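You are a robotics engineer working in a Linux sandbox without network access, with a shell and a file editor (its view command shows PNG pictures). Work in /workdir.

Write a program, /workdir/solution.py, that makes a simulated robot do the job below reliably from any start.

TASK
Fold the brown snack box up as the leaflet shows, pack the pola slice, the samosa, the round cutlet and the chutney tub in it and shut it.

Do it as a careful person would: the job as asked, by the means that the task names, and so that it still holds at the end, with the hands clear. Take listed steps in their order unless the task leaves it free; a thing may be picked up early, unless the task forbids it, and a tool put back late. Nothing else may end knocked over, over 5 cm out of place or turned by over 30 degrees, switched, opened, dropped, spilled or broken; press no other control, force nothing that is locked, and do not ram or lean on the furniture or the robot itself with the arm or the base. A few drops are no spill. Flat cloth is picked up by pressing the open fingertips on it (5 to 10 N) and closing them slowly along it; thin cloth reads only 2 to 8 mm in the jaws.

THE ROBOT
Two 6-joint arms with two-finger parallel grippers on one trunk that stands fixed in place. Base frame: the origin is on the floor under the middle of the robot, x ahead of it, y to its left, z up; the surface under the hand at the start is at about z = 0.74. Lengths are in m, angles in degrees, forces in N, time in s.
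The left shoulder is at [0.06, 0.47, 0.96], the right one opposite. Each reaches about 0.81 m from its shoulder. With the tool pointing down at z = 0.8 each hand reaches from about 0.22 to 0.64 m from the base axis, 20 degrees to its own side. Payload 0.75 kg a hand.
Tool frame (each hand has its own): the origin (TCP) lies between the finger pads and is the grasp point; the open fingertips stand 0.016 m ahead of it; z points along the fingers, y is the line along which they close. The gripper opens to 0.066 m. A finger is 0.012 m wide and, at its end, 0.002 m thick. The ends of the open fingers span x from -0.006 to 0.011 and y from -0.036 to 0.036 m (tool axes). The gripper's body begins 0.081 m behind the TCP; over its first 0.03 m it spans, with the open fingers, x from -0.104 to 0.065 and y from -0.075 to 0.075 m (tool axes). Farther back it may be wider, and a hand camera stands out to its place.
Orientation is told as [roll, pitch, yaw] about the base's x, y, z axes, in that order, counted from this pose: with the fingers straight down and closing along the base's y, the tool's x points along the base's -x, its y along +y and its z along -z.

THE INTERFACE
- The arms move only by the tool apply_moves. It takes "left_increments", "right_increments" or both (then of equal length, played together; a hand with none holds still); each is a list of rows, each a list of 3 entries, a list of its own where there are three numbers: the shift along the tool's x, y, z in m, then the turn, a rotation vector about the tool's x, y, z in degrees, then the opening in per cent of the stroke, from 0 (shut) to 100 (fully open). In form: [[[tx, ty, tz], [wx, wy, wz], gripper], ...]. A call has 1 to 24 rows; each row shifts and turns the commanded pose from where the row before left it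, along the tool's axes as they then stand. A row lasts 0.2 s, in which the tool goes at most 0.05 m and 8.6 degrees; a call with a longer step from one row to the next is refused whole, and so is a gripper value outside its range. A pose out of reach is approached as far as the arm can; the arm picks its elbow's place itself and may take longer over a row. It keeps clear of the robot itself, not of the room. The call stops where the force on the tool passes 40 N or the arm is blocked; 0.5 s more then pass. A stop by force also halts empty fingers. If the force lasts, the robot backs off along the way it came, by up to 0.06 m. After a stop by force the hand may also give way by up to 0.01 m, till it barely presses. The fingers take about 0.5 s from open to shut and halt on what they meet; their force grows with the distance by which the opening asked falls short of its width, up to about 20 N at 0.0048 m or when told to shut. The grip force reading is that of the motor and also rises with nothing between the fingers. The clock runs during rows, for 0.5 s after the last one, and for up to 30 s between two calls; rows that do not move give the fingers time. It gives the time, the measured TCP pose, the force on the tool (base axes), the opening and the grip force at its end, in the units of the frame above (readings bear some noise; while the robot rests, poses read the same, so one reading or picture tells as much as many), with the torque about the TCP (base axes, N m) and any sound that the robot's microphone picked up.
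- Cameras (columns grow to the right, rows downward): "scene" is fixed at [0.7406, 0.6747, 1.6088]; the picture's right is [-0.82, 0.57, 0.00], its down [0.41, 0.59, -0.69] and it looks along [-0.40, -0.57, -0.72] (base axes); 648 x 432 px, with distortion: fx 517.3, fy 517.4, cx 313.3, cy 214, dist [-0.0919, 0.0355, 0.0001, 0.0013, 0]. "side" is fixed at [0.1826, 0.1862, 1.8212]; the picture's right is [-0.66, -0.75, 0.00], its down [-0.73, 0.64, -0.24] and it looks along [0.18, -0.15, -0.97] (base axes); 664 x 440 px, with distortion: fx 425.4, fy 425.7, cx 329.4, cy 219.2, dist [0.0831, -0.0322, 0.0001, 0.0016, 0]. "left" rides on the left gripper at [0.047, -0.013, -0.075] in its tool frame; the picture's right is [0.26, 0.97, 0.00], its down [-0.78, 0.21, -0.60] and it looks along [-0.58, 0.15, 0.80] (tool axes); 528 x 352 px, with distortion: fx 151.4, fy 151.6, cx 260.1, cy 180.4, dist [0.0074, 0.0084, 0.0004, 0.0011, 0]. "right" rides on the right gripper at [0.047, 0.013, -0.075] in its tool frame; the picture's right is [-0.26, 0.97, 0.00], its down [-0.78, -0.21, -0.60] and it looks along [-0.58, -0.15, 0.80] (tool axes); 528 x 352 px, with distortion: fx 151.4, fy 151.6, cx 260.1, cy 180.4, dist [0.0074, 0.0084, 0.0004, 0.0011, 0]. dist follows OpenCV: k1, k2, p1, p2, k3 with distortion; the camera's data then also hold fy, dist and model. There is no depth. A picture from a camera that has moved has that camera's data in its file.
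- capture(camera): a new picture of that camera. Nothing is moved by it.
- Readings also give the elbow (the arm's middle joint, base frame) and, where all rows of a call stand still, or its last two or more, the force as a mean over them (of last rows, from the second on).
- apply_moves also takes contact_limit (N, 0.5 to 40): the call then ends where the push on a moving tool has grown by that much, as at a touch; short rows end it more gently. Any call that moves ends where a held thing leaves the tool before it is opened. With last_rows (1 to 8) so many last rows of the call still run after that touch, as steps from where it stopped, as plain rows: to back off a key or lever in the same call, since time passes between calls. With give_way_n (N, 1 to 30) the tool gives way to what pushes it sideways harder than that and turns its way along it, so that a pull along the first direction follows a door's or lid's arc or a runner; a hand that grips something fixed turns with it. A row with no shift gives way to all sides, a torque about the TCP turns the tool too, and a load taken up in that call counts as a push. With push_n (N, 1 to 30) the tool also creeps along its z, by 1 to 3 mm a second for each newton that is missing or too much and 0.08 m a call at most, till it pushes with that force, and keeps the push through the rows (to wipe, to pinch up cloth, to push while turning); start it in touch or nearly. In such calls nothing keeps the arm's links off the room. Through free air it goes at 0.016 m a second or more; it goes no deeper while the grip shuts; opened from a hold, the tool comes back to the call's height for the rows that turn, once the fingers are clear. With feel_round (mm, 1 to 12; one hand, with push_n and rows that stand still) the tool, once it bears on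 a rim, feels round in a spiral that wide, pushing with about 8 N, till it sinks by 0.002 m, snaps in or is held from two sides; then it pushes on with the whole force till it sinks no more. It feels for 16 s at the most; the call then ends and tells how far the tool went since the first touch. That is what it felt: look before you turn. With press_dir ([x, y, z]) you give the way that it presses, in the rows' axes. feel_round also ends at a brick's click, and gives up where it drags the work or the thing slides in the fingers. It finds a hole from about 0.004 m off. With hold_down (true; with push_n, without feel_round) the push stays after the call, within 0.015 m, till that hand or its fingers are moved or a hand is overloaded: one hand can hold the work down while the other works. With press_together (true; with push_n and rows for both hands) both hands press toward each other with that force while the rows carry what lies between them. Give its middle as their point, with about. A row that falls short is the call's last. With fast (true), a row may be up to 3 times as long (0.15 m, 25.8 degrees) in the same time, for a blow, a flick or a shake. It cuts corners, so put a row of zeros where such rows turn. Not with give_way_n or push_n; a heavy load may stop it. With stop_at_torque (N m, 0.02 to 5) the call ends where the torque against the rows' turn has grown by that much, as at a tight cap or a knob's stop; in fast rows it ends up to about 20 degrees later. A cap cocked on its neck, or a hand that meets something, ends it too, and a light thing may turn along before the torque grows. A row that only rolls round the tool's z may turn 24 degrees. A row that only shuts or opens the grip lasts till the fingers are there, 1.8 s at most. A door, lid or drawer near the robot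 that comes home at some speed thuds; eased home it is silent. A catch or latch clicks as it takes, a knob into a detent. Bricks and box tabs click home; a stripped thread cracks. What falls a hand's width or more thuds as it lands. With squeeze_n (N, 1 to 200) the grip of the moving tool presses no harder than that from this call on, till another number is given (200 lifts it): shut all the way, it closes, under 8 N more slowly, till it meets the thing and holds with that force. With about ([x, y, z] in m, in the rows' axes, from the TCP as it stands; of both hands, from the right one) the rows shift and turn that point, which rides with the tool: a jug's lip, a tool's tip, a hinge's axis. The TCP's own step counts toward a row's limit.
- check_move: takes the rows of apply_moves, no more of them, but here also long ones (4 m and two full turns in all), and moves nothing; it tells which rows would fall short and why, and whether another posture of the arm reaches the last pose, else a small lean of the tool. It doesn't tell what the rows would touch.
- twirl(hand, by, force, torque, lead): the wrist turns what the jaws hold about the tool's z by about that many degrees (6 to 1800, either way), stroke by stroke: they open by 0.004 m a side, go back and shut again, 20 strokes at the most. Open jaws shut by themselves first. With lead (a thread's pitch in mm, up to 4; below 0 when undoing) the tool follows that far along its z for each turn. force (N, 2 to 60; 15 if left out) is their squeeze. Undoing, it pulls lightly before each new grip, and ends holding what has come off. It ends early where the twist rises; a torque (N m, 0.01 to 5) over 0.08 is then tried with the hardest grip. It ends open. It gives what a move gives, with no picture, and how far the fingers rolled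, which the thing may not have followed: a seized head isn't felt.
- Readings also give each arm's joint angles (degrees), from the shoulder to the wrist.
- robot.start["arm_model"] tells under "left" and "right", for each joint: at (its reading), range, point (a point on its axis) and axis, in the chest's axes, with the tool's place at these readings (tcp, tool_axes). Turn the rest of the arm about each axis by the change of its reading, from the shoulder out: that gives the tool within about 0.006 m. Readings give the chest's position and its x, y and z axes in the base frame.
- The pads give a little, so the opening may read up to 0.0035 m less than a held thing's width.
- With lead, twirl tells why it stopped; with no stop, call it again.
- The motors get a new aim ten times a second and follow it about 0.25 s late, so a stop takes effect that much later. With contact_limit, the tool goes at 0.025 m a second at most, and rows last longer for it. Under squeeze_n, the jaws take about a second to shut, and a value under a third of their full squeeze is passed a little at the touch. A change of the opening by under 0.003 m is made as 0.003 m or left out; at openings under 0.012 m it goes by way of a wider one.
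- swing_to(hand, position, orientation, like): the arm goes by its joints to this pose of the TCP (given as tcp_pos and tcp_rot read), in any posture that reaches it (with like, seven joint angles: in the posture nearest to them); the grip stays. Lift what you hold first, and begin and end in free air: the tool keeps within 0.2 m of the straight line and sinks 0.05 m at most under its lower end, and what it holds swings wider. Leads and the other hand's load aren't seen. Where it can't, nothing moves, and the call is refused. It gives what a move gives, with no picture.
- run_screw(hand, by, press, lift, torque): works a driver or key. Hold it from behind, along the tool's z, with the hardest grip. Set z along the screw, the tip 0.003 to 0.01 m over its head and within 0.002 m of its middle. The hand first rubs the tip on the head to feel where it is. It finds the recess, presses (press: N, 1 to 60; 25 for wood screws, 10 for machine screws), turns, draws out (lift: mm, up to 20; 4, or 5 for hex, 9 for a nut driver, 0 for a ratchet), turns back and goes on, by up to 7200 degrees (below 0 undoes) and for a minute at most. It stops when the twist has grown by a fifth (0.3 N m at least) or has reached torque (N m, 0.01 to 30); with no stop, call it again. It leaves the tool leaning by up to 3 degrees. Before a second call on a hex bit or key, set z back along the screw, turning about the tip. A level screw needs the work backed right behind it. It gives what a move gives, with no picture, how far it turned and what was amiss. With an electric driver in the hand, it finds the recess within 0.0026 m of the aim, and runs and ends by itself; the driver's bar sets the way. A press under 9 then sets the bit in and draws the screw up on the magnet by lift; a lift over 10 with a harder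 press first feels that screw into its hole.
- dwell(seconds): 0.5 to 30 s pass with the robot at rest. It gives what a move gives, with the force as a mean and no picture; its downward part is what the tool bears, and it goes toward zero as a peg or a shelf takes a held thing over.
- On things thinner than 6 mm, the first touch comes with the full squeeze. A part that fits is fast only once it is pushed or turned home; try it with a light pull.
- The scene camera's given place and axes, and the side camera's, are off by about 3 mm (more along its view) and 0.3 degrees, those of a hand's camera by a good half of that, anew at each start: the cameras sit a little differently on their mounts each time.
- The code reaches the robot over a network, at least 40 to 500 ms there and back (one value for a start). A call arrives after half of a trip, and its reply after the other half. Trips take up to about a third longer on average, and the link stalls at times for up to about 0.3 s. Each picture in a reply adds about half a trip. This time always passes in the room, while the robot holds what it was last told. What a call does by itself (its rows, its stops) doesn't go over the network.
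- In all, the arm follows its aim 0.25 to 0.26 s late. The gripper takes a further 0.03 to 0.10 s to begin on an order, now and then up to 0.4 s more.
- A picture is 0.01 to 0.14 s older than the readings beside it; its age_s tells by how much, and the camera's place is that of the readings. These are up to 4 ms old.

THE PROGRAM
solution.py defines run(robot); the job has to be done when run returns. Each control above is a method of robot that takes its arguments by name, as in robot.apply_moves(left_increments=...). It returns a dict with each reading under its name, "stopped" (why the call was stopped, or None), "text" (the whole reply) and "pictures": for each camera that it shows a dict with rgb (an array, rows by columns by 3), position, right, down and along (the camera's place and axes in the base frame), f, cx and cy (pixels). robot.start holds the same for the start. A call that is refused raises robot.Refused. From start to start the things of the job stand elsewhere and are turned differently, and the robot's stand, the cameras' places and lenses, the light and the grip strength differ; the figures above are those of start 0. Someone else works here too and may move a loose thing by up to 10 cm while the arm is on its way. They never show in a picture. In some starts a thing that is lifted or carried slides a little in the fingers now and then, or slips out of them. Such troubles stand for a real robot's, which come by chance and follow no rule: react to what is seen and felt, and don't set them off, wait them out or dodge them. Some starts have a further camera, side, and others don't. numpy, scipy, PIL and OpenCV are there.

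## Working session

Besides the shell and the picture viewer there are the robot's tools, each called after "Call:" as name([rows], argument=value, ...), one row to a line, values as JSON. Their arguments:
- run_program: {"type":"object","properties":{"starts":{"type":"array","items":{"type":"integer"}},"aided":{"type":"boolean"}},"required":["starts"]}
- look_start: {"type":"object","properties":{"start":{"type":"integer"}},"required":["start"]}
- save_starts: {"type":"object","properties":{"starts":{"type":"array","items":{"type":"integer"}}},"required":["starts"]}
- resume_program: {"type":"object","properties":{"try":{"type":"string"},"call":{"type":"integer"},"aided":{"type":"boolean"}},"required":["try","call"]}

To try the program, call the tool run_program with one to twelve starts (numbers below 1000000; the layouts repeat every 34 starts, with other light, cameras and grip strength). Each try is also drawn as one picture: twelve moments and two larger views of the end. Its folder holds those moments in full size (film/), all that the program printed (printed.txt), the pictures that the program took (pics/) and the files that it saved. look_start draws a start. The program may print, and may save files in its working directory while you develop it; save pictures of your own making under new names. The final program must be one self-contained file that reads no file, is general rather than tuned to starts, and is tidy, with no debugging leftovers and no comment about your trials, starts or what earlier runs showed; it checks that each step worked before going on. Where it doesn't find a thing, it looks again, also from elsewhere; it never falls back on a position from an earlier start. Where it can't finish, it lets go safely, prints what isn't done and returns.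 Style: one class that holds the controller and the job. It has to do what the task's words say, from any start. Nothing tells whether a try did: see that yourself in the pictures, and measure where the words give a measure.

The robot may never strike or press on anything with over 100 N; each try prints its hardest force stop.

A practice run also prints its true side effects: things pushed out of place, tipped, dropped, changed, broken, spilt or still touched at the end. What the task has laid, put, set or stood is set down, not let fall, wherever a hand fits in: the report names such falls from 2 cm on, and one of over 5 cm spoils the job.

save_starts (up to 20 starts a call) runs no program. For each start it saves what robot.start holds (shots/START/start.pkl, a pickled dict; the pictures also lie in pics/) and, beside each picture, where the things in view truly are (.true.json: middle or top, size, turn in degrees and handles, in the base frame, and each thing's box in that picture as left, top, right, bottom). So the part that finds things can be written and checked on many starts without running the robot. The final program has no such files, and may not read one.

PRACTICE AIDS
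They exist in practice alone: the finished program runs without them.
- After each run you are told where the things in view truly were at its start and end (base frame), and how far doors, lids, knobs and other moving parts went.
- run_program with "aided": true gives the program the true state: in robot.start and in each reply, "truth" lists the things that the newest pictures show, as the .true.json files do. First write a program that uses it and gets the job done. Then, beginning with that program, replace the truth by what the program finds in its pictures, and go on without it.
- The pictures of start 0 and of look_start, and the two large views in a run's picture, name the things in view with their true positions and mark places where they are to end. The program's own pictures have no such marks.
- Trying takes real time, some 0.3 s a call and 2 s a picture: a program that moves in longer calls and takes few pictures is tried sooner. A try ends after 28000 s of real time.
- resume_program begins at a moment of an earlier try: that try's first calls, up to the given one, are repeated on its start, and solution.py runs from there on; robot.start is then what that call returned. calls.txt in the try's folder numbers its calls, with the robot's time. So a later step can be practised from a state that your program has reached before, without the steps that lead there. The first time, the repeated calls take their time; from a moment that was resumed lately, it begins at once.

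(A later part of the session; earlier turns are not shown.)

```bash
cd /workdir; cat src/f_lid.py src/g_pack.py src/h_job.py; cat solution.py ob.sh o.sh ed.py off.py
```

```text
    # ------------------------------------------------------------ back wall and lid

    def raise_lid(self, goal=94):
        """Take the near wing by its faces and pull the back wall and the lid up with it."""
        def grip(back, flip, lean, height=0.02, pull=0.0):
            box = dict(self.box, back=back, lid=0)
            point = in_plane(crease_frame(box, 'near wing', -0.01), 0.003, height)
            R = turn(box['R'][:, 0], 0.55 * back + lean) @ jaws_across(
                crease_frame(dict(box, back=0), 'near wing'), 0, flip, 0)
            return pressing(tip_at(point, R), point, pull * panel_frames(box)['lid'][0][:, 1])

        hand, way = 'left', np.linspace(self.box['back'], goal, 13)
        style = self.style(hand, lambda *style: [grip(way[0], *style, 0.065)] + [grip(back, *style) for back in way[::4]],
                           (0, 8, -8))
        if style is None:
            raise Failure('the lid is out of reach')
        self.approach(hand, grip(way[0], *style, 0.065), 0.05)
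        self.unsure['back'] = [dict(back=back, lid=-2) for back in np.arange(0, 60, 1.5)]
        self.follow(hand, [grip(way[0], *style, 0.05), grip(way[0], *style), dict(opening=0, rows=7)], speed=0.08, squeeze_n=7)
        self.trace(hand, f'grip {style}')
        self.follow(hand, [grip(back, *style, pull=1.0) for back in way[1:]] + [dict(rows=14)], speed=0.08)
        self.trace(hand, 'raised')
        self.follow(hand, [grip(back, *style) for back in np.linspace(goal, 42, 7)[1:]], speed=0.08)
        self.let_go(hand, 0.05, 0.055)
        self.trace(hand, 'off')
        self.lift_off('right')
        self.look(hand, 'scene')

    def stop_box(self, hand, name, look):
        """Stand the fingers on the table against the front or back wall, so that the box cannot slide."""
        def pose(flip, lean, off=0.0, up=0.0, force=0.0):
            crease = crease_frame(self.box, name)
            R = turn(crease.axis, -28) @ jaws_across(crease_frame(self.box, 'near side'), lean, flip, 0)
            point = in_plane(crease, 0.0105 + off, up - CARD / 2)
            return pressing(tip_at(point, R), point, -force * Z)

        style = self.style(hand, lambda *style: [pose(*style, 0.015, 0.07), pose(*style)], (0,))
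        if style is None:
            raise Failure(f'the {name} wall is out of reach')
        if look:
            self.approach(hand, pose(*style, 0.015, 0.07), 0.06)
        else:
            self.travel(hand, pose(*style, 0.015, 0.07)['p'], pose(*style)['R'], 0.06)
        self.follow(hand, [pose(*style, 0.012, 0.02)], speed=0.08)
        self.follow(hand, [pose(*style, 0, 0.005)], speed=0.04)
        self.settle(hand)
        self.follow(hand, [pose(*style), dict(pose(*style, force=12), rows=3)], speed=0.04)
        self.trace(hand, 'stop')

    def push_lid(self, goal=68):
        """Push the lid over from behind with the left hand, while the right one keeps the box from sliding."""
        def pose(back, lid, flip, lean, off=0.0, force=0.0):
            R, t = panel_frames(dict(self.box, back=back, lid=lid))['lid']
            tool = turn(self.box['R'][:, 0], -25) @ jaws_across(crease_frame(self.box, 'near side'), lean, flip, 0)
            end = t + R @ [0, 0.345, -CARD / 2]
            behind = np.clip((105 - back - lid) / 40, 0, 1)
            point = ((1 - behind) * (t + R @ [0, 0.25, -CARD / 2 - 0.003])
                     + behind * (end + 0.03 * tool[:, 2] + 0.014 * np.cross(self.box['R'][:, 0], tool[:, 2])))
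            point = point + off * self.box['R'][:, 1]
            return pressing(dict(p=point - tool @ [0.003, 0, 0.016], R=tool), point, force * R[:, 2])

        if self.box['lid'] < 40:
            self.stop_box('right', 'front', True)
        back, lid = self.box['back'], self.box['lid']
        rising = ([(angle, lid) for angle in np.linspace(back, 90, 7)]
                  + [(90, angle) for angle in np.linspace(lid, max(lid, 28), 5)[1:]])
        sinking = [(90, angle) for angle in np.linspace(rising[-1][1], goal, 7)[1:]]
        style = self.style('left', lambda *style: [pose(back, lid, *style, 0.025)]
                           + [pose(*fold, *style) for fold in (rising + sinking)[1::3]], (0,))
        if style is None:
            raise Failure('the lid is out of reach')
        start = pose(back, lid, *style, 0.025)
        self.travel('left', start['p'], start['R'], 0.06)
        self.unsure['back'] = LID_FOLDS
        self.follow('left', [pose(*fold, *style, force=1) for fold in rising], speed=0.06)
        self.trace('left', 'risen')
        if self.arms['right'].load.any():
            self.lift_off('right')
            self.follow('right', [dict(p=self.aimed('right')[0] - 0.1 * self.box['R'][:, 1])])
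        self.follow('left', [pose(*fold, *style, force=1) for fold in sinking], speed=0.06)
        self.trace('left', 'pushed')
        self.box.update(back=90, lid=goal - 4)

    def tuck_in(self):
        """Take the lid over from the left hand, curl its tuck in behind the front wall and press it shut."""
        def astride(total, tuck, flip, lean, off=0.0, push=0.0):
            """One fingertip on the lid near its end and the other on the tuck's outer face."""
            frames = panel_frames(dict(self.box, back=85.5, lid=total - 85.5, tuck=tuck))
            (R, t), (R_tuck, t_tuck), crease = frames['lid'], frames['tuck'], crease_frame(self.box, 'front')
            inner = t + R @ [0, 0.316, -CARD / 2 - off]
            outer = t_tuck + R_tuck @ [0, np.interp(total, [163, 170], [0.368, 0.362]), -CARD / 2 - off]
            span = outer - inner
            tool = jaws_across(crease, np.degrees(np.arctan2(span[2], span @ crease.out)), flip, lean)
            return dict(pressing(tip_at((inner + outer) / 2, tool), outer, 0.7 * (off == 0) * R[:, 2] - push * R[:, 1]),
                        opening=np.linalg.norm(span))

        def press(total, tilt, force, flip, lean):
            R, t = panel_frames(dict(self.box, back=86.5, lid=total - 86.5))['lid']
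            point, tool = t + R @ [0, 0.316, -CARD / 2], jaws_across(crease_frame(self.box, 'front'), tilt, flip, lean)
            return dict(pressing(tip_at(point, tool, -flip * 0.027), point, -force * Z), opening=0.054, rows=3)

        hand, total, tuck = 'right', self.box['back'] + self.box['lid'], self.box['tuck']
        style = self.style(hand, lambda *style: [astride(total, tuck, *style, 0.02), astride(161, 103, *style),
                                                 astride(171, 100, *style), press(180, 0, 0, *style)])
        if style is None:
            raise Failure('the tuck is out of reach')
        over = astride(total, tuck, *style, 0.03)
        self.unsure = {}
        self.may_be('lid', 50, 77, 1.5)
        self.approach(hand, dict(over, p=over['p'] + 0.03 * crease_frame(self.box, 'front').out))
        total, tuck = self.box['back'] + self.box['lid'], self.box['tuck']
        self.unsure['back'] = LID_FOLDS
        self.follow(hand, [astride(total, tuck, *style, 0.012)], speed=0.06)
        self.settle(hand)
        self.follow(hand, [astride(angle, tuck, *style) for angle in np.linspace(total, 158, 4)], speed=0.04)
        self.trace(hand, 'astride')
        p, R = self.aimed('left')
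        self.follow('left', [dict(p=p - 0.03 * R[:, 2], load=np.zeros(6)),
                             dict(p=p - 0.03 * R[:, 2] + 0.1 * self.box['R'][:, 1])])
        self.stop_box('left', 'back', False)
        self.follow(hand, [astride(158 + 3 * t, tuck + t * (104 - tuck), *style, push=3 * t)
                           for t in np.linspace(0, 1, 7)[1:]] + [dict(rows=2)], speed=0.03, rate=20)
        self.trace(hand, 'tuck')
        for total in (165, 168, 171):
            self.follow(hand, [astride(total, 104 - 0.5 * (total - 161), *style, push=3)], speed=0.03)
            self.trace(hand, f'down {total}')
        for stop in ((172, -25, 1), (174, -10, 2), (178, 0, 3), (181, 0, 4)):
            self.follow(hand, [press(*stop, *style)], speed=0.03)
            self.trace(hand, f'press {stop}')
        self.follow(hand, [dict(rows=10)])
        self.lift_off('left')
        self.lift_off(hand)
        self.box.update(back=87, lid=93, tuck=87)

    # ------------------------------------------------------------ packing

    def spot_food(self, name, views, low, high, step=0.002):
        """The clearest sight of a food between two corners, on whatever it lies, or None."""
        view, seen = max(((view, match_food(view, name, low, high, BOARD, step)) for view in views),
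                         key=lambda pair: pair[1].score)
        if seen.score < 0.55:
            return None
        around = np.c_[seen.p[:2] + _ring(0.04), np.full(24, BOARD)]
        pixels = project(view, around)[0][None]
        white = (sample(view['warm'], pixels, 1.0) < 0.3) & (sample(view['light'], pixels) > 4.4)
        inside = abs((seen.p - self.box['p']) @ self.box['R'])[:2].max() < 0.095
        if inside or white.mean() < 0.15:
            seen = match_food(view, name, seen.p - 0.015, seen.p + 0.015, TABLE + CARD * inside, step)
        seen.inside = inside
        return seen

    def find_food(self, name, hint=None):
        """Find a food with the fixed cameras or by looking over the table, and then from close by."""
        hand, low, high = 'right', (0.2, -0.55), (0.78, 0.3)
        for point in (hint, None, (0.35, -0.2), (0.55, -0.2), self.box['p'], (0.4, -0.4), (0.6, -0.35), (0.3, -0.05)):
            if point is not None:
                self.view_from(hand, np.r_[point[:2], TABLE], 0.1 if point is hint else 0.17)
            if point is hint:
                seen = hint is not None and self.spot_food(name, [self.view(hand)], hint - 0.05, hint + 0.05)
            else:
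                views = [self.view(camera) for camera in (hand, *self.fixed)[point is None:]]
                seen = self.spot_food(name, views, low, high)
                if seen:
                    self.view_from(hand, seen.p, 0.1)
                    seen = self.spot_food(name, [self.view(hand)], seen.p - 0.05, seen.p + 0.05)
            if seen:
                return seen
        raise Failure(f'the {name} is not to be seen')

    def in_box(self, points):
        """Points of the table's plane in the box's frame."""
        return (points - self.box['p'][:2]) @ self.box['R'][:2, :2]

    def plan_carry(self, name, seen):
        """The easiest grip on a food with which it can also be set down in a free part of the box."""
        arm, food = self.arms['right'], FOODS[name]
        card = card_points(self.box)
        card = card[card[:, 2] > TABLE + 0.012]
        packed = [self.box['p'][:2] + outline @ self.box['R'][:2, :2].T for outline in self.packed.values()]
        around = np.concatenate([card] + [np.c_[outline, np.full(len(outline), TABLE + z)]
                                          for outline in packed for z in (0.01, 0.025)])
        spots = [spot for spot in (self.at(x, y, CARD) for x, y in SPOTS)
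                 if all(gap(outline, [spot]) > 0.025 for outline in packed)]
        options = sorted(((lean, tilt) for lean in (0, 12, -12, 22, -22, 30, -30, 37, -37, 43, -43)
                          for tilt in (0, 8, -8, 15, -15, 22, -22)), key=lambda way: abs(way[0]) + 4 * abs(way[1]))

        def grip(p, yaw, way, middle, lean, tilt):
            R = turn(Z, yaw + way - 90) @ turn(X, tilt) @ turn(Y, lean) @ DOWN
            point = p + turn(Z, yaw) @ middle + (0.011 + 0.012 * np.sin(np.radians(abs(tilt)))) * Z
            return dict(p=point - R @ [0.003, 0, 0.009], R=R)

        def effort(pose, opening, rise):
            """How awkward it is to go down to a pose, or None where that is out of reach or touches something."""
            if np.linalg.norm(pose['p'] - 0.19 * pose['R'][:, 2] - arm.points[1]) > 0.68:
                return None
            if any(hand_gap(pose, opening, around - up * Z) < 0.005 for up in (0, 0.015, 0.03)):
                return None
            joints = track(arm, [pose, dict(pose, p=pose['p'] + rise * Z)], 14)
            return None if joints is None else abs(np.degrees(joints[0, 5])) / 6 - min(np.degrees(joints[0, 2]), 60)

        @functools.cache
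        def picks(lean, tilt):
            found = [(cost, way + flip, middle, width) for way, middle, width in food.grips for flip in (0, 180)
                     if (cost := effort(grip(seen.p, seen.yaw, way + flip, middle, lean, tilt), width + 0.014, 0.04)) is not None]
            return sorted(found, key=lambda pick: pick[0])[:2]

        for spot in spots:
            for lean, tilt in options:
                for _, way, middle, width in picks(lean, tilt):
                    places = []
                    for yaw in range(0, 360, 15):
                        local = food_outline(name, np.zeros(3), yaw - yaw_of(self.box['R']))
                        p = spot - self.box['R'] @ np.r_[(local.max(0) + local.min(0)) / 2, 0]
                        outline, pose = food_outline(name, p, yaw), grip(p, yaw, way, middle, lean, tilt / 2)
                        if (abs(self.in_box(outline)).max() < 0.083 and all(gap(other, outline) > 0.005 for other in packed)
                                and (cost := effort(pose, width + 0.012, 0.06)) is not None):
                            places.append((cost, yaw, pose))
                    if places:
                        return (grip(seen.p, seen.yaw, way, middle, lean, tilt),
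                                min(places, key=lambda place: place[:2])[2], width)
        raise Failure(f'the {name} cannot be reached')

    def set_down(self, pose):
        """Lower a held food until it rests, let it go and draw the fingers out."""
        hand = 'right'
        self.follow(hand, [dict(pose, p=pose['p'] + 0.05 * Z)], speed=0.08)
        self.settle(hand)
        self.follow(hand, [dict(p=pose['p'] + 0.015 * Z)], speed=0.08)
        self.follow(hand, [dict(p=pose['p'] - 0.0015 * Z), dict(rows=2)], speed=0.03)
        self.trace(hand, 'set')
        self.follow(hand, [dict(opening=max(self.reading[hand + '_opening'], 0.03) + 0.011, rows=5)], squeeze_n=200)
        self.arms[hand].laden = False
        p, R = self.aimed(hand)
        self.follow(hand, [dict(p=p - 0.03 * R[:, 2]), dict(p=p - 0.03 * R[:, 2] + 0.045 * Z)], speed=0.07)

    def carry(self, name, seen):
        """Take a food gently to its place in the box and set it down; returns that place."""
        hand, period = 'right', FOODS[name].period
        pick, place, width = self.plan_carry(name, seen)
        self.travel(hand, pick['p'] + 0.04 * Z, pick['R'], STROKE)
        self.settle(hand)
        again = self.spot_food(name, [self.view(hand)], seen.p - 0.012, seen.p + 0.012, 0.001)
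        self.trace(hand, f'again {again and (again.p - seen.p, again.yaw - seen.yaw, again.score)}')
        if not again or abs((again.yaw - seen.yaw + period / 2) % period - period / 2) > 15:
            raise Failure(f'the {name} has moved')
        pick['p'] = pick['p'] + again.p - seen.p
        self.follow(hand, [dict(p=pick['p'] + 0.026 * Z, opening=min(STROKE, width + (0.014 if seen.inside else 0.024)))],
                    speed=0.06)
        self.settle(hand)
        self.follow(hand, [pick], speed=0.05)
        self.follow(hand, [dict(opening=0, rows=9)], squeeze_n=4)
        self.trace(hand, 'grip')

        def check_grip():
            if self.reading[hand + '_opening'] < 0.55 * width:
                raise Failure(f'the {name} is not in the fingers')

        check_grip()
        self.arms[hand].laden, planned = True, self.box
        try:
            self.follow(hand, [dict(p=pick['p'] + 0.012 * Z), dict(rows=3)], speed=0.04)
            check_grip()
            self.travel(hand, place['p'] + 0.06 * Z, place['R'], None, place['p'][2] + 0.06 - TABLE, True)
            check_grip()
            self.look(hand)
            swivel = self.box['R'] @ planned['R'].T
            place = dict(p=self.box['p'] + swivel @ (place['p'] - planned['p']), R=swivel @ place['R'])
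            if track(self.arms[hand], [dict(place, p=place['p'] + 0.05 * Z), place], 10) is None:
                raise Failure('the box has moved')
        except Failure:
            self.follow(hand, [dict(opening=0, rows=3)], squeeze_n=4)
            if self.reading[hand + '_opening'] > 0.55 * width:
                self.travel(hand, pick['p'] + 0.05 * Z, pick['R'], None, 0.085, True)
                self.set_down(pick)
            raise
        self.set_down(place)
        return place['p']

    def pack(self, name):
        """Bring a food into the box, and see that it lies there."""
        self.place_box('packing')
        seen = self.find_food(name)
        self.trace('right', f'seen {name} {seen}')
        if not (seen.inside and abs(self.in_box(food_outline(name, seen.p, seen.yaw))).max() < 0.088):
            seen = self.find_food(name, self.carry(name, seen))
            self.trace('right', f'seen {name} {seen}')
        outline = self.in_box(food_outline(name, seen.p, seen.yaw))
        if abs(outline).max() > 0.094:
            raise Failure(f'the {name} is not in the box')
        self.packed[name] = outline

    # ------------------------------------------------------------ the steps

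    def raise_sides(self):
        for name, stage in (('far side', 'blank'), ('near side', 'sides')):
            if self.box[name] < 82:
                self.fold_flap(name, 164, 82, stage)

    def turn_ears(self):
        for name, goal, least in (('far front ear', 154, 78), ('near front ear', 154, 78),
                                  ('far back ear', 163, 83), ('near back ear', 163, 83)):
            if self.box[name] < least:
                self.place_box('sides')
                self.turn_ear(name, goal)
            if self.box[name] < least:
                raise Failure(f'the {name} does not stay in')

    def crease_flange(self):
        self.fold_flap('inner', 112, 52, 'sides')

    def close_front(self):
        if self.box['front'] < 84:
            self.place_box('front')
            self.hold_down('left', 0.04, 25)
            if self.box['front'] < 22:
                self.lift_front()
            if self.box['front'] >= 22:
                self.roll_front()
            self.lift_off('left')
        if self.box['front'] < 84:
            raise Failure('the front wall is not locked')

    def fold_lid_flaps(self):
        for name, goal, least in (('near wing', 160, 88), ('far wing', 160, 88), ('tuck', 98, 47)):
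            if self.box[name] < least:
                self.fold_flap(name, goal, least, 'lid')

    def raise_back(self):
        if self.box['back'] < 20:
            self.place_box('lid')
            self.hold_down('right', -0.01, 18)
            self.raise_lid()
        if self.box['back'] < 20:
            raise Failure('the back wall does not stay up')

    def shut_lid(self):
        if self.box['back'] + self.box['lid'] < 175:
            self.push_lid()
            self.tuck_in()
            self.park('left')
            self.view_from('right', self.at(0, -0.06, 0), 0.2)
            self.look('right', *self.fixed)
        if self.box['back'] + self.box['lid'] < 175:
            raise Failure('the lid does not stay shut')

    def recover(self):
        """After a mishap, clear the hands and see how things stand."""
        self.withdraw()
        if self.room is not None:
            self.view_from('left', self.at(0, 0, 0), 0.2)
            self.look('left', *self.fixed)

    def steps(self):
        return ([('finding the blank', self.survey), ('raising the sides', self.raise_sides),
                 ('turning the ears in', self.turn_ears), ('creasing the front wall', self.crease_flange),
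                 ('locking the front wall', self.close_front), ('folding the lid\'s flaps', self.fold_lid_flaps),
                 ('raising the back wall', self.raise_back)]
                + [(f'packing the {name}', functools.partial(self.pack, name)) for name in FOODS]
                + [('shutting the lid', self.shut_lid)])

    def attempt(self, step, tries=5):
        """Do a step, again after each mishap; returns the last trouble, or None once it has worked."""
        trouble = None
        for _ in range(tries):
            try:
                if trouble:
                    self.recover()
                step()
                return None
            except (Failure, self.robot.Refused) as failure:
                trouble = failure
                self.trace('left', f'TROUBLE {failure}')
                if not isinstance(failure, Failure):
                    self.drop_commands()
        return trouble

    def work(self):
        steps = self.steps()
        while steps and (trouble := self.attempt(steps[0][1])) is None:
            steps.pop(0)
        self.withdraw()
        if steps:
            print(f'Stopped because {trouble}. Not done: {", ".join(what for what, _ in steps)}.')
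        else:
            print('The box is folded, packed and shut.')


def run(robot):
    BoxPacker(robot).work()
import sys; sys.path.insert(0,'/workdir')
from lab import *
def run(robot):
    s=Lab(robot,'079_start17',280); s.go(5,1)
#!/bin/bash
# usage: ob.sh N [keep-regex] [from] [max lines]
for r in $(ls -d runs/* | tail -$1); do echo "#### $r"; sed -n "/${3:-.}/,\$p" $r/out.txt | grep -E "==|TROUBLE|BADFIT|!!|~~|GAVE|DONE|dump|Error|${2:-zzz}" | cut -c1-150 | head -${4:-60}; tail -3 $r/printed.txt; done
#!/bin/bash
r=$(ls -d runs/* | tail -1); cat $r/out.txt | cut -c1-${1:-330}
def sub(path, old, new, count=1):
    p='/workdir/src/'+path; s=open(p).read()
    assert s.count(old)>=1, ('missing', old[:60])
    assert count==0 or s.count(old)==count, ('many', s.count(old), old[:60])
    open(p,'w').write(s.replace(old,new))
def between(path, a, b, new):
    p='/workdir/src/'+path; s=open(p).read()
    i=s.index(a); j=s.index(b,i) if b else len(s)
    open(p,'w').write(s[:i]+new+s[j:])
from lab import *
class Off(Lab):
    def __init__(s,run,n):
        s.setstate(open(glob.glob(f'/workdir/runs/{run}*/state{n}.pkl')[0],'rb').read())
```

```bash
cd /workdir; cat src/b_vision.py
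```

```text
# ---------------------------------------------------------------- pictures

def camera_pose(picture):
    u, _, v = np.linalg.svd(np.array([picture['right'], picture['down'], picture['along']], float))
    return np.array(picture['position'], float), u @ v


def make_view(picture, mount=None, opening=0.0, laden=False):
    """A picture with its camera and colour measures; mount is a hand camera's pose in the tool frame."""
    position, axes = camera_pose(picture)
    tool = None if mount is None else (position - axes.T @ mount[1] @ mount[0], axes.T @ mount[1])
    smooth = cv2.GaussianBlur(picture['rgb'].astype('f'), (0, 0), 0.7)
    red, green, blue = np.moveaxis(np.log(smooth + 10), -1, 0)
    view = dict(position=position, axes=axes,
                focus=np.array([picture['f'], picture.get('fy', picture['f'])]),
                centre=np.array([picture['cx'], picture['cy']]),
                dist=np.array(picture.get('dist', [0] * 5), float),
                rgb=smooth, tan=2 * green - red - blue, warm=red - blue, light=green,
                hidden=np.zeros(red.shape, 'f'), tool=tool)
    if tool is not None:
        for side in (-1, 1):
            corners = tool[0] + finger_points(side, opening) @ tool[1].T
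            between = np.concatenate([corners[:, None] * t + corners * (1 - t) for t in (0, 0.25, 0.5)])
            pixels, _ = project(view, between.reshape(-1, 3))
            cv2.fillConvexPoly(view['hidden'], cv2.convexHull(np.round(pixels).astype(np.int32)), 1)
        if laden:
            pixels, _ = project(view, tool[0] + np.c_[_ring(0.045), np.full(24, 0.005)] @ tool[1].T)
            cv2.fillConvexPoly(view['hidden'], cv2.convexHull(np.round(pixels).astype(np.int32)), 1)
        view['hidden'] = cv2.dilate(view['hidden'], np.ones((7, 7)))
    view['card'], view['brown'], view['known'] = materials(view)
    return view


def project(view, points):
    local = (points - view['position']) @ view['axes'].T
    depth = local[..., 2]
    x, y = np.moveaxis(local[..., :2] / np.maximum(depth, 1e-3)[..., None], -1, 0)
    k1, k2, p1, p2, k3 = view['dist']
    r2 = np.minimum(x * x + y * y, 1.3 * np.sum((view['centre'] / view['focus']) ** 2))
    scale = 1 + r2 * (k1 + r2 * (k2 + r2 * k3))
    near = np.clip(np.stack([x, y]), -2.5, 2.5)
    u = x * scale + 2 * p1 * near[0] * near[1] + p2 * (r2 + 2 * near[0] ** 2)
    v = y * scale + p1 * (r2 + 2 * near[1] ** 2) + 2 * p2 * near[0] * near[1]
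    return np.stack([u, v], -1) * view['focus'] + view['centre'], depth


def rays(view, pixels):
    camera = np.array([[view['focus'][0], 0, view['centre'][0]], [0, view['focus'][1], view['centre'][1]], [0, 0, 1]])
    flat = cv2.undistortPoints(np.asarray(pixels, float).reshape(-1, 1, 2), camera, view['dist'])[:, 0]
    return unit(np.c_[flat, np.ones(len(flat))] @ view['axes'])


def sample(image, pixels, outside=0.0):
    return cv2.remap(image, pixels[..., 0].astype('f'), pixels[..., 1].astype('f'), cv2.INTER_LINEAR,
                     borderMode=cv2.BORDER_CONSTANT, borderValue=outside)


def pivot(view):
    return view['position'] if view['tool'] is None else view['tool'][0]


def moved_view(view, about, motion):
    """The view with its camera, and the tool that carries it, turned about a point and shifted."""
    R = spin(motion[3:])
    moved = dict(view, position=about + R @ (view['position'] - about) + motion[:3], axes=view['axes'] @ R.T)
    if view['tool'] is not None:
        moved['tool'] = (about + R @ (view['tool'][0] - about) + motion[:3], R @ view['tool'][1])
    return moved


def panel_hits(frames, origin, directions):
    """Distance along each ray to each panel, infinite where it misses."""
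    hits = np.full((len(directions), len(NAMES)), np.inf)
    for index, name in enumerate(NAMES):
        R, t = frames[name]
        start, heading = (origin - t) @ R, directions @ R
        reach = -start[2] / np.where(abs(heading[:, 2]) < 1e-6, 1e-6, heading[:, 2])
        point = start[:2] + reach[:, None] * heading[:, :2]
        corner = PANELS[name]['outline'][:, :2]
        edge = np.roll(corner, -1, 0) - corner
        offset = point[:, None] - corner
        inside = (edge[:, 0] * offset[..., 1] - edge[:, 1] * offset[..., 0] >= 0).all(1) & (reach > 0)
        hits[inside, index] = reach[inside]
    return hits


def visible_rims(view, frames):
    """The card's edges that this camera can see, with their pixels, normals and what lies behind them."""
    R = np.array([frames[name][0] for name in NAMES])[RIM_PANEL]
    t = np.array([frames[name][1] for name in NAMES])[RIM_PANEL]
    middle = np.einsum('nij,nj->ni', R, RIM_POINT) + t
    outward, face = np.einsum('nij,nj->ni', R, RIM_NORMAL), R[:, :, 2]
    tangent = np.cross(face, outward)
    sight = middle - view['position']
    across = unit(np.cross(tangent, sight))
    across *= np.where(np.sum(across * outward, 1) < 0, -1, 1)[:, None]
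    lean = np.sum(across * face, 1)
    joined = RIM_JOINED >= 0
    point = middle + CARD / 2 * np.where(joined[:, None], across, np.sign(lean)[:, None] * face)
    pixel, depth = project(view, point)
    step = project(view, point + 1e-4 * tangent)[0] - pixel
    normal = unit(np.c_[step[:, 1], -step[:, 0]])
    normal *= np.sign(np.sum(normal * (project(view, point + 1e-4 * across)[0] - pixel), 1))[:, None]
    height, width = view['tan'].shape
    distance = np.linalg.norm(sight, axis=1)
    seen = (depth > 0.02) & (pixel > 3).all(1) & (pixel < [width - 4, height - 4]).all(1)
    everyone = np.arange(len(point))
    front = panel_hits(frames, view['position'], unit(point - view['position']))
    front[everyone, RIM_PANEL] = np.inf
    front[everyone[joined], RIM_JOINED[joined]] = np.inf
    seen &= front.min(1) > distance - 0.004
    margin = np.maximum(0.001, distance / view['focus'][0])[:, None]
    behind = panel_hits(frames, view['position'], unit(point + margin * across - view['position']))
    behind[everyone, RIM_PANEL] = np.inf
    bare = ~np.isfinite(behind.min(1))
    over = ~bare & (abs(np.sum(unit(sight) * np.array([frames[n][0][:, 2] for n in NAMES])[behind.argmin(1)], 1))
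                    * (behind.min(1) - distance).clip(0, 1) > 0.008)
    other = np.array([frames[name][0][:, 2] for name in NAMES])[np.maximum(RIM_JOINED, 0)]
    facing = np.sum(face * unit(sight), 1)
    skyline = facing * np.sum(other * sight, 1) < 0
    close = distance < 0.0016 * view['focus'][0]
    edge = np.where(joined, skyline & (RIM_JOINED > RIM_PANEL), (RIM_JOINED == -1) | (close & (abs(lean) < 0.7)))
    edge &= seen & (bare | over)
    level = joined & seen & (RIM_JOINED > RIM_PANEL) & (np.sum(face * other, 1) > 0.97) & (facing < -0.25) & close
    point = np.where(level[:, None], middle + CARD / 2 * face, point)
    keep = np.flatnonzero(edge | level)
    pixel = project(view, point[keep])[0]
    scale = np.sum((project(view, (point + 1e-4 * outward)[keep])[0] - pixel) * normal[keep], 1) / 0.1
    spacing = 0.006 * np.linalg.norm(step, axis=1) / 1e-4
    weight = np.clip(spacing / 4, 0.15, 1.5) * np.where(level, 0.4, np.where(bare, 1, 0.6))
    return dict(index=keep, point=point[keep], pixel=pixel, normal=normal[keep], bare=bare[keep],
                crease=level[keep], scale=abs(scale), weight=weight[keep])


def find_creases(view, rims, reach):
    """Offset of the dark line of each flat crease along its normal in pixels, and how clear it is."""
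    step = np.maximum(rims['scale'], 0.7)[:, None]
    offsets = np.arange(-10, 11)
    normal = rims['normal']
    tangent = normal[:, ::-1] * [1, -1] * step
    grid = rims['pixel'][:, None] + (offsets * step)[..., None] * normal[:, None]
    light = sum(sample(view['light'], grid + t * tangent[:, None]) for t in (-3, -1.5, 0, 1.5, 3)) / 5
    light = (light[:, :-2] + light[:, 1:-1] + light[:, 2:]) / 3
    blocked = ((sample(view['hidden'], grid, 1.0) > 0) | (sample(view['warm'], grid) < 0.3)).any(1)
    dip = (light[:, :-8] + light[:, 8:]) / 2 - light[:, 4:-4]
    depth = np.minimum(light[:, :-8], light[:, 8:]) - light[:, 4:-4]
    best = 1 + np.argmax(dip[:, 1:-1], 1)
    rows = np.arange(len(best))
    a, b, c = (dip[rows, best + i] for i in (-1, 0, 1))
    offset = (best - 5 + np.clip((a - c) / np.minimum(2 * (a - 2 * b + c), -1e-6), -0.7, 0.7)) * step[:, 0]
    return offset, np.clip(depth[rows, best] / 0.015 - 1, 0, 1) * ~blocked * (b < 0.15) * (reach <= 8)


def find_edges(view, rims, reach):
    """Offset of the nearest fitting edge along each rim's normal in pixels, and how clear it is."""
    offsets = np.arange(-reach - 4, reach + 5)
    normal = rims['normal']
    tangent = normal[:, ::-1] * [1, -1]
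    grid = rims['pixel'][:, None] + offsets[:, None] * normal[:, None]

    def profile(key, outside=0.0):
        return sum(sample(view[key], grid + t * tangent[:, None], outside) for t in (-1.5, 0, 1.5)) / 3

    def sides(values):
        count = 2 * reach + 1
        return (sum(values[:, i:i + count] for i in (1, 2, 3)) / 3, sum(values[:, i:i + count] for i in (5, 6, 7)) / 3)

    tan, warm, light, rgb = profile('tan'), profile('warm'), profile('light'), profile('rgb')
    (tan_in, tan_out), (warm_in, warm_out), (light_in, light_out) = sides(tan), sides(warm), sides(light)
    hidden_in, hidden_out = sides(profile('hidden', 1.0))
    free = (hidden_in + hidden_out == 0) & (warm_in > 0.3) & ((warm_out > 0.3) | (light_out > light_in))
    contrast = abs(light[:, 3:-5] - light[:, 5:-3])
    clear = np.where(rims['bare'][:, None], (tan_in - tan_out) / 0.1 * (1 + np.minimum(contrast, 0.3)),
                     np.minimum(contrast / 0.06, 2) * (tan_out > tan_in - 0.08)) * free
    clear = np.minimum(clear, 2.5)
    best = np.argmax(clear * (1 - 0.4 * (offsets[4:-4] / reach) ** 2), 1)
    rows = np.arange(len(best))
    slope = np.linalg.norm(np.log(rgb[:, 2:] + 30) - np.log(rgb[:, :-2] + 30), axis=2)
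    peak = best + 2 + np.argmax(slope[rows[:, None], best[:, None] + [2, 3, 4]], 1)
    a, b, c = (slope[rows, peak + i] for i in (-1, 0, 1))
    fine = np.clip((a - c) / np.minimum(2 * (a - 2 * b + c), -1e-6), -0.7, 0.7)
    edges = offsets[peak + 1] + fine, np.clip((clear[rows, best] - 0.5) / 0.5, 0, 1)
    return np.where(rims['crease'], find_creases(view, rims, reach), edges)


def fit_box(box, views, prior, reaches, unsure):
    """Fit the box and the cameras to the card's edges in the pictures, leaving out what unsure creases move.

    prior is the covariance of the box's pose, its creases and each camera's pose (m, rad). Returns the
    change of these numbers, their new covariance, and each panel's found and visible length of edge."""
    used = ~MOVED_BY[:, [CREASES.index(name) for name in unsure]].any(1)
    play = np.linalg.cholesky(prior + 1e-12 * np.eye(len(prior)))
    pivots = [pivot(view) for view in views]
    state, scaled = np.zeros(len(play)), np.zeros(len(play))
    for reach in reaches:
        fitted = moved_box(box, state)
        frames = panel_frames(fitted)
        axes = np.array([frames[name][0] @ PANELS[name]['axis'] for name in CREASES])
        hinges = np.array([frames[name][0] @ PANELS[name]['crease'] + frames[name][1] for name in CREASES])
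        rows, offsets, weights, counted, panels = [np.zeros((0, len(play)))], [[]], [[]], [[]], [np.zeros(0, int)]
        for i, view in enumerate(views):
            own = slice(BOX_SIZE + 6 * i, BOX_SIZE + 6 * i + 6)
            view = moved_view(view, pivots[i], state[own])
            rims = visible_rims(view, frames)
            if not len(rims['index']):
                continue
            offset, clear = find_edges(view, rims, reach)
            point, panel = rims['point'], RIM_PANEL[rims['index']]
            pull = np.stack([np.sum((project(view, point + 1e-4 * axis)[0] - rims['pixel']) * rims['normal'], 1)
                             for axis in (X, Y, Z)], 1) / 1e-4
            row = np.zeros((len(point), len(play)))
            row[:, :3], row[:, 3:6] = pull, np.cross(point - fitted['p'], pull)
            row[:, 6:BOX_SIZE] = np.sum(np.cross(axes, point[:, None] - hinges) * pull[:, None], 2) * MOVED_BY[panel]
            row[:, own] = -np.c_[pull, np.cross(point - pivots[i], pull)]
            noise = np.hypot(0.5, 0.0004 * np.linalg.norm(pull, axis=1))
            rows.append(row / noise[:, None])
            offsets.append(offset / noise)
            weights.append(clear * used[panel] * rims['weight'] / 4)
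            spot = rims['pixel'][:, None]
            open_view = (sample(view['known'], spot) > 0.9) & (sample(view['warm'], spot) > 0.25)
            counted.append(open_view[:, 0] * used[panel] * rims['weight'] / 4)
            panels.append(panel)
        rows, offsets, weights, counted, panels = map(np.concatenate, (rows, offsets, weights, counted, panels))
        rows, change = rows @ play, np.zeros(len(play))
        for width in np.geomspace(max(2.0, 1.2 * reach), max(1.5, 0.4 * reach), 5):
            trust = weights / (1 + ((offsets - rows @ change) / width) ** 2) ** 2
            normal = (rows.T * trust) @ rows + np.eye(len(play))
            change = np.linalg.solve(normal, (rows.T * trust) @ offsets - scaled)
        scaled += change
        state = play @ scaled
    found = np.minimum(weights, counted) * (abs(offsets - rows @ change) < 2.5)
    support = {name: (4 * found[panels == i].sum(), 4 * counted[panels == i].sum()) for i, name in enumerate(NAMES)}
    return state, play @ np.linalg.solve(normal, play.T), support


def fold_score(views, box, name):
    """How well the edges of the panels that a crease moves lie on edges in the pictures."""
    frames, score = panel_frames(box), 0.0
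    for view in views:
        rims = visible_rims(view, frames)
        own = MOVED_BY[RIM_PANEL[rims['index']], CREASES.index(name)] & ~rims['crease']
        if own.any():
            rims = {key: value[own] for key, value in rims.items()}
            offset, clear = find_edges(view, rims, 4)
            shown = sample(view['known'], rims['pixel'][:, None])[:, 0] > 0.9
            score += np.sum(rims['weight'] * (clear / (1 + (offset / 2.5) ** 2) - 0.25 * shown))
    return score


def ground_pixels(view, low, high, z, step):
    """Pixels of a level grid of points between two corners; rows run along y and columns along x."""
    x, y = (np.arange(a, b, step) for a, b in zip(low, high))
    pixels, depth = project(view, np.stack(np.broadcast_arrays(x[None, :], y[:, None], z), -1))
    return np.where(depth[..., None] > 0.02, pixels, -10)


def against_wood(view):
    """By how much each pixel is redder, yellower and lighter than the table's wood in the same picture."""
    red = (view['warm'] - view['tan']) / 2
    colours = np.array([red, view['warm'] - red, view['light']])
    wood = (red > 0.25) & (colours[1] > 0.15) & (view['tan'] < 0) & (view['hidden'] == 0)
    return colours - (np.median(colours[:, wood], 1) if wood.sum() > 2000 else np.array([0.36, 0.31, 4.4]))[:, None, None]


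def materials(view):
    """Masks of the pixels that show card, that show card or wood, and that show anything but the dark robot."""
    red, yellow, light = against_wood(view)
    known = (view['hidden'] == 0) & ((light > -0.25) | (view['warm'] > 0.45))
    brown = known & (view['warm'] > 0.27) & (yellow < 0.16)
    return [mask.astype('f') for mask in (brown & (yellow - red > 0.08), brown, known)]


def search_box(views, box, low, high, yaws, step=0.004):
    """The box moved to the place between two corners, and the turn, at which its outline best covers the card seen."""
    half = int(0.5 / step)
    low, high = np.array(low[:2]) - half * step, np.array(high[:2]) + (half + 1) * step
    middle, found = np.r_[(low + high) / 2, TABLE + CARD / 2], []
    signs = [sample(2 * view['card'] - view['known'], ground_pixels(view, low, high, TABLE, step)) for view in views]
    for yaw in yaws:
        frames, scores = panel_frames(dict(box, p=middle, R=turn(Z, yaw))), 0
        for view, sign in zip(views, signs):
            inside = np.zeros((2 * half + 1,) * 2, 'u1')
            for name, (R, t) in frames.items():
                sight = PANELS[name]['outline'] @ R.T + t - view['position']
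                shadow = view['position'] + sight * (TABLE - view['position'][2]) / np.minimum(sight[:, 2:], -0.03)
                cv2.fillConvexPoly(inside, np.round((shadow - middle)[:, :2] / step + half).astype(np.int32), 1)
            around = cv2.dilate(inside, np.ones((int(0.06 / step),) * 2))
            scores = scores + cv2.matchTemplate(sign, 2 * inside.astype('f') - around, cv2.TM_CCORR)
        found.append(cv2.minMaxLoc(scores)[1::2] + (yaw,))
    _, cell, yaw = max(found)
    return dict(box, p=np.r_[low + (np.array(cell) + half) * step, middle[2]], R=turn(Z, yaw))


def map_table(views, box, step=0.005):
    """The x of the table's near edge, and a function that tells how far points are from other things on the table."""
    low, high = np.array([0.1, -0.5]), np.array([0.9, 0.9])
    bare = np.max([sample(cv2.erode(view['brown'], np.ones((3, 3))), ground_pixels(view, low, high, TABLE, step))
                   for view in views], 0) > 0.5
    bare = cv2.morphologyEx(bare.astype('u1'), cv2.MORPH_OPEN, np.ones((7, 7)))
    _, parts = cv2.connectedComponents(cv2.morphologyEx(bare, cv2.MORPH_CLOSE, np.ones((2, 2))), connectivity=4)
    column, row = ((box['p'][:2] - low) / step).astype(int)
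    bare = parts == parts[row, column]
    edge = int(np.median(bare[row - 25:row + 35].argmax(1)))
    bare[:, :edge + 4] = True
    room = cv2.distanceTransform(bare.astype('u1'), cv2.DIST_L2, 5) * step
    return low[0] + (edge - 1) * step, lambda points: sample(room, (points[..., :2] - low) / step)


def _ring(radius, count=24, start=0, span=360, centre=(0, 0)):
    angles = np.radians(start + np.linspace(0, span, count, endpoint=span < 360))
    return np.c_[np.cos(angles), np.sin(angles)] * radius + centre


def _food(colour, height, period, outline, grips):
    """A thing to pack: outline in mm, the turn after which it repeats, grips as (jaw direction, x, y, width)."""
    return SimpleNamespace(colour=colour, height=height / 1000, period=period, outline=np.array(outline) / 1000,
                           grips=[(way, np.array([x, y, 0]) / 1000, width / 1000) for way, x, y, width in grips])


FOODS = {
    'pola slice': _food('yellow', 22, 360, np.r_[_ring(1.5, 3, -70, 140, (47, 0)), _ring(78, 5, 162.5, 35, (51, 0))],
                        [(90, -3, 0, 38), (98, -3, 0, 38), (82, -3, 0, 38)]),
    'samosa': _food('yellow', 19, 120,
                    np.concatenate([_ring(6, 5, a - 60, 120, _ring(21.5, 3)[a // 120]) for a in (0, 120, 240)]),
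                    [(a, *_ring(5.3, 3)[a // 120], 45) for a in (0, 120, 240)]),
    'round cutlet': _food('red', 19, 1, _ring(24.5), [(a, 0, 0, 50) for a in range(0, 180, 15)]),
    'chutney tub': _food('green', 23, 1, _ring(23.5), [(a, 0, 0, 47) for a in range(0, 180, 15)]),
}
BOARD = TABLE + 0.01


def food_colour(view, colour):
    """How much each pixel looks like food of this colour, from 0 to 1."""
    red, yellow, _ = against_wood(view)
    ramps = dict(yellow=[(yellow - 0.1) / 0.1, (red + 0.3) / 0.06, (view['tan'] - 0.02) / 0.08],
                 red=[(red - 0.04) / 0.07, (0.3 - yellow) / 0.08],
                 green=[(-0.33 - red) / 0.1, (yellow + 0.08) / 0.1])[colour]
    return np.prod(np.clip(ramps, 0, 1), 0).astype('f') * (view['hidden'] == 0)


def match_food(view, name, low, high, floor, step):
    """The best match of a food's outline between two corners: its score, place and turn."""
    food, half = FOODS[name], int(0.07 / step)
    low, high = np.array(low[:2]) - half * step, np.array(high[:2]) + (half + 1) * step
    colour = sample(food_colour(view, food.colour), ground_pixels(view, low, high, floor + 0.9 * food.height, step))

    def best(food, colour):
        found = []
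        for yaw in range(0, food.period, 3 if step < 0.002 else 8):
            corners = (food.outline @ turn(Z, yaw)[:2, :2].T / step + half) * 16
            inside = cv2.fillConvexPoly(np.zeros((2 * half + 1,) * 2, 'u1'), corners.astype(np.int32), 1, shift=4)
            ring = (inside == 0) & (cv2.distanceTransform(1 - inside, cv2.DIST_L2, 5) < 0.016 / step)
            scores = cv2.matchTemplate(colour, ((inside - 0.6 * ring) / inside.sum()).astype('f'), cv2.TM_CCORR)
            found.append(cv2.minMaxLoc(scores)[1::2] + (yaw,))
        return max(found)

    for _ in range(3):
        score, (column, row), yaw = best(food, colour)
        around = np.pad(colour, half // 3)[row:row + 2 * (half + half // 3), column:column + 2 * (half + half // 3)]
        if all(best(rival, around)[0] < score for rival in FOODS.values()
               if rival.colour == food.colour and rival is not food):
            return SimpleNamespace(score=score, p=np.r_[low + (np.array([column, row]) + half) * step, floor], yaw=yaw)
        cv2.circle(colour, (column + half, row + half), int(0.04 / step), 0, -1)
    return SimpleNamespace(score=0.0, p=np.r_[low, floor], yaw=0)


def food_outline(name, p, yaw):
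    return p[:2] + FOODS[name].outline @ turn(Z, yaw)[:2, :2].T


def gap(outline, points):
    """The least distance of points from an outline, negative inside it."""
    return min((-cv2.pointPolygonTest(outline.astype('f') * 1000, tuple(point[:2] * 1000), True) / 1000
                for point in points), default=1.0)
```

```bash
cd /workdir; grep -n "def crease_top" -A48 src_old/e_fold.py | head -150; ls runs | tail -30; ls start0/pics
```

```text
239:    def crease_top(self, hand, depth=-0.001):
240-        """Clamp the narrow top of the front wall and bend the crease below it."""
241-        crease, wall = crease_frame(self.box, 'front'), self.box['front']
242-
243-        def grip(fold, direction, out, flip, lean, opening=CARD, force=0.0):
244-            point = in_plane(crease, 0.048, 0, fold) + out * turn(crease.axis, direction) @ crease.out
245-            pose = tip_at(point, jaws_across(crease, direction - 90, flip, lean), flip * min(opening - CARD, 0.04) / 2)
246-            return pressing(pose, point, force * turn(crease.axis, fold) @ crease.up)
247-
248-        way = wall + 16
249-        style = self.style(hand, lambda *style: [grip(wall, way, 0, *style), grip(8, 105, 0.002, *style)])
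250-        if style is None:
251-            raise Failure('the front wall is out of reach')
252-        over = grip(wall, way, 0.065, *style, STROKE)
253-        self.travel(hand, over['p'], over['R'], STROKE, 0.11)
254-        self.follow(hand, [grip(wall, way, depth, *style, STROKE)], speed=0.08)
255-        self.settle(hand)
256-        self.trace(hand, f'around {style}')
257-        self.follow(hand, [dict(grip(wall, way, depth, *style, opening), opening=opening)
258-                           for opening in np.linspace(0.043, CARD, 7)] + [dict(opening=0, rows=3)], squeeze_n=200)
259-        self.trace(hand, 'clamp')
260-        for part in np.array_split(np.linspace(0, 1, 13)[1:], 6):
261-            self.follow(hand, [grip(wall + t * (8 - wall), way + t * (105 - way), depth + 0.002 * t, *style)
262-                               for t in part], speed=0.05)
263-            self.trace(hand, f'lower {part[-1]:.2f}')
264-        self.follow(hand, [dict(rows=12)])
265-        self.trace(hand, 'dwell')
266-        self.follow(hand, [grip(30, 100, 0.001, *style)], speed=0.05)
267-        self.trace(hand, 'back')
268-        self.let_go(hand, STROKE, 0.065)
269-        self.trace(hand, 'off')
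270-
271-    def roll_front(self, hand):
272-        """Stand the front wall up with one finger, roll its flange over the ears with the other and squeeze."""
273-        crease = crease_frame(self.box, 'front')
274-
275-        def astride(wall, height, tilt, opening, push, press, flip, lean, off=0.0):
276-            """The outer fingertip on the wall at this height, the inner one pressing down."""
277-            point = in_plane(crease, height, -CARD / 2 - off, wall)
278-            R = jaws_across(crease, tilt, flip, lean)
279-            pose = tip_at(point, R, flip * opening / 2)
280-            load = pressing(pose, point, push * turn(crease.axis, wall) @ crease.up)['load']
281-            load = load + pressing(pose, point - flip * opening * R[:, 1], -press * Z)['load']
282-            return dict(pose, load=load, opening=opening)
283-
284-        start = self.box['front']
285-        way = [(70, 0.036, 0, STROKE, 2, 0), (91, 0.036, -10, STROKE, 4, 0), (91, 0.038, -30, STROKE, 4, 0),
286-               (91, 0.038, -30, 0.046, 4, 0), (91, 0.036, -15, 0.042, 4, 2), (91, 0.034, 0, 0.036, 4, 3),
287-               (91, 0.024, 0, 0.03, 4, 3), (91, 0.014, 0, 0.026, 3, 1), (91, 0.012, 0, 0.016, 3, 2),
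061_start3
062_start3
063_start0
063_start17
063_start21
063_start25
064_start0
064_start21
065_start21
066_start21
067_start21
068_start21
069_start0
069_start17
070_start17
071_start17
072_start0
073_start17
074_start17
075_start17
076_start12
076_start17
076_start8
077_start12
077_start17
077_start8
078_start17
078_start8
079_start17
080_start17
000_left.json
000_left.png
000_right.json
000_right.png
000_scene.json
000_scene.png
000_side.json
000_side.png
```

```bash
cd /workdir; cat runs/080_start17/out.txt | cut -c1-170 | head -50; ls runs/080_start17; for r in 059 060 061 062; do ls -d runs/${r}*; done; grep -l "clamp" runs/*/out.txt
```

```text
== locking the front wall
280 place front 370,110 0.011 now 0.231 l 6,-180,83 e -1,1,-2 F 0,0,-3 o 65.9 
282 FIT 84 0.73 d -2,1 -0.3 
283 grip near side 0 (-1, 0) l -99,0,36 e -2,3,-3 F 0,-1,3 o 2.1 ns=89 T=408,264,-5
286 FIT 66 0.67 d -2,2 0.1 
289 FIT 92 0.63 d -2,0 0.3 
291 hold l 0,49,16 e 0,2,-1 F 0,0,23 o 40.3 ns=82 T=373,105,0
295 FIT 150 0.69 d 0,0 -0.1 
296 grip (1, 30) r -6,-174,37 e 0,-1,-1 F -2,-4,5 o 1.8 
297 lift 0.33 r -7,-153,64 e -1,-2,-1 F -2,-8,-1 o 2.0 front=25 top=2 inner=62
298 lift 0.67 r -8,-120,80 e -1,-1,1 F -4,-12,0 o 2.0 front=51 inner=60
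299 lift 1.00 r -8,-98,90 e -2,-1,2 F -4,-13,2 o 2.0 front=76 top=0 inner=40
301 off r -31,-130,115 e 0,-2,-1 F -1,-1,-3 o 65.9 front=38 inner=63
302 FIT 169 0.77 d -1,1 0.0 front=37/38
306 FIT 87 0.73 d -3,0 0.8 
310 roll 66 r 7,-85,53 e 4,-3,2 F -4,-11,3 o 65.9 front=74
311 roll 66 r 4,-74,54 e 1,-1,-7 F 7,4,-4 o 65.9 front=90 nfe=90 ffe=90
312 roll 66 r 3,-91,71 e 0,-1,-8 F 4,0,-5 o 65.9 
313 roll 42 r 6,-97,67 e 3,1,-3 F 3,-3,2 o 42.3 front=93 ns=81 fs=80 nfe=115 ffe=110 T=373,106,0
314 roll 40 r 4,-94,66 e 1,0,-2 F -3,-8,1 o 39.8 front=92 top=2 inner=74 nfe=101 ffe=99
315 roll 38 r 4,-90,64 e 1,1,-2 F -2,-7,2 o 39.6 top=4 inner=85
316 roll 36 r 4,-87,64 e 1,1,1 F -4,-10,7 o 36.8 top=6 inner=90 nfe=102 ffe=100
317 roll 34 r 4,-84,66 e 1,1,7 F -6,-13,12 o 35.1 top=7 inner=91
318 roll 32 r 4,-84,66 e 1,3,14 F -3,-10,19 o 34.9 inner=92 fs=81
319 roll 28 r 4,-85,65 e 1,4,20 F -1,-4,17 o 32.8 top=5 inner=95
320 roll 22 r 4,-86,65 e 1,5,25 F -3,-7,19 o 29.1 inner=98 ns=82 nfe=101 ffe=99
321 roll 16 r 4,-89,65 e 1,6,29 F -3,-8,19 o 25.1 top=2 inner=102 fs=82
322 roll 9 r 4,-91,65 e 1,7,31 F -3,-9,20 o 21.1 inner=105 ns=83 nfe=99 ffe=97 T=374,106,0
323 shut r 4,-91,65 e 2,7,31 F -5,-9,20 o 20.7 top=5 fs=83 nfe=98
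325 off r 4,-100,107 e 1,-2,-2 F 0,-1,-2 o 65.8 front=52 top=1 inner=66 ns=82 fs=81 nfe=88 ffe=88
326 BADFIT 82 0.79 d -2,-1 0.4 front=45/52! top=45/1! inner=55/66!
327 TROUBLE the front wall is not locked l -1,95,93 e 0,0,-1 F 3,-2,-1 o 40.0 
    close_front < attempt
GAVE UP
calls.txt
film
film.png
fit0282_0.jpg
fit0286_0.jpg
fit0289_0.jpg
fit0295_0.jpg
fit0302_0.jpg
fit0306_0.jpg
fit0326_0.jpg
look0282.pkl
look0286.pkl
look0289.pkl
look0295.pkl
look0302.pkl
look0306.pkl
look0326.pkl
out.txt
pics
printed.txt
solution.py
runs/059_start3
runs/060_start3
runs/061_start3
runs/062_start3
runs/034_start3/out.txt
runs/035_start3/out.txt
runs/069_start0/out.txt
```

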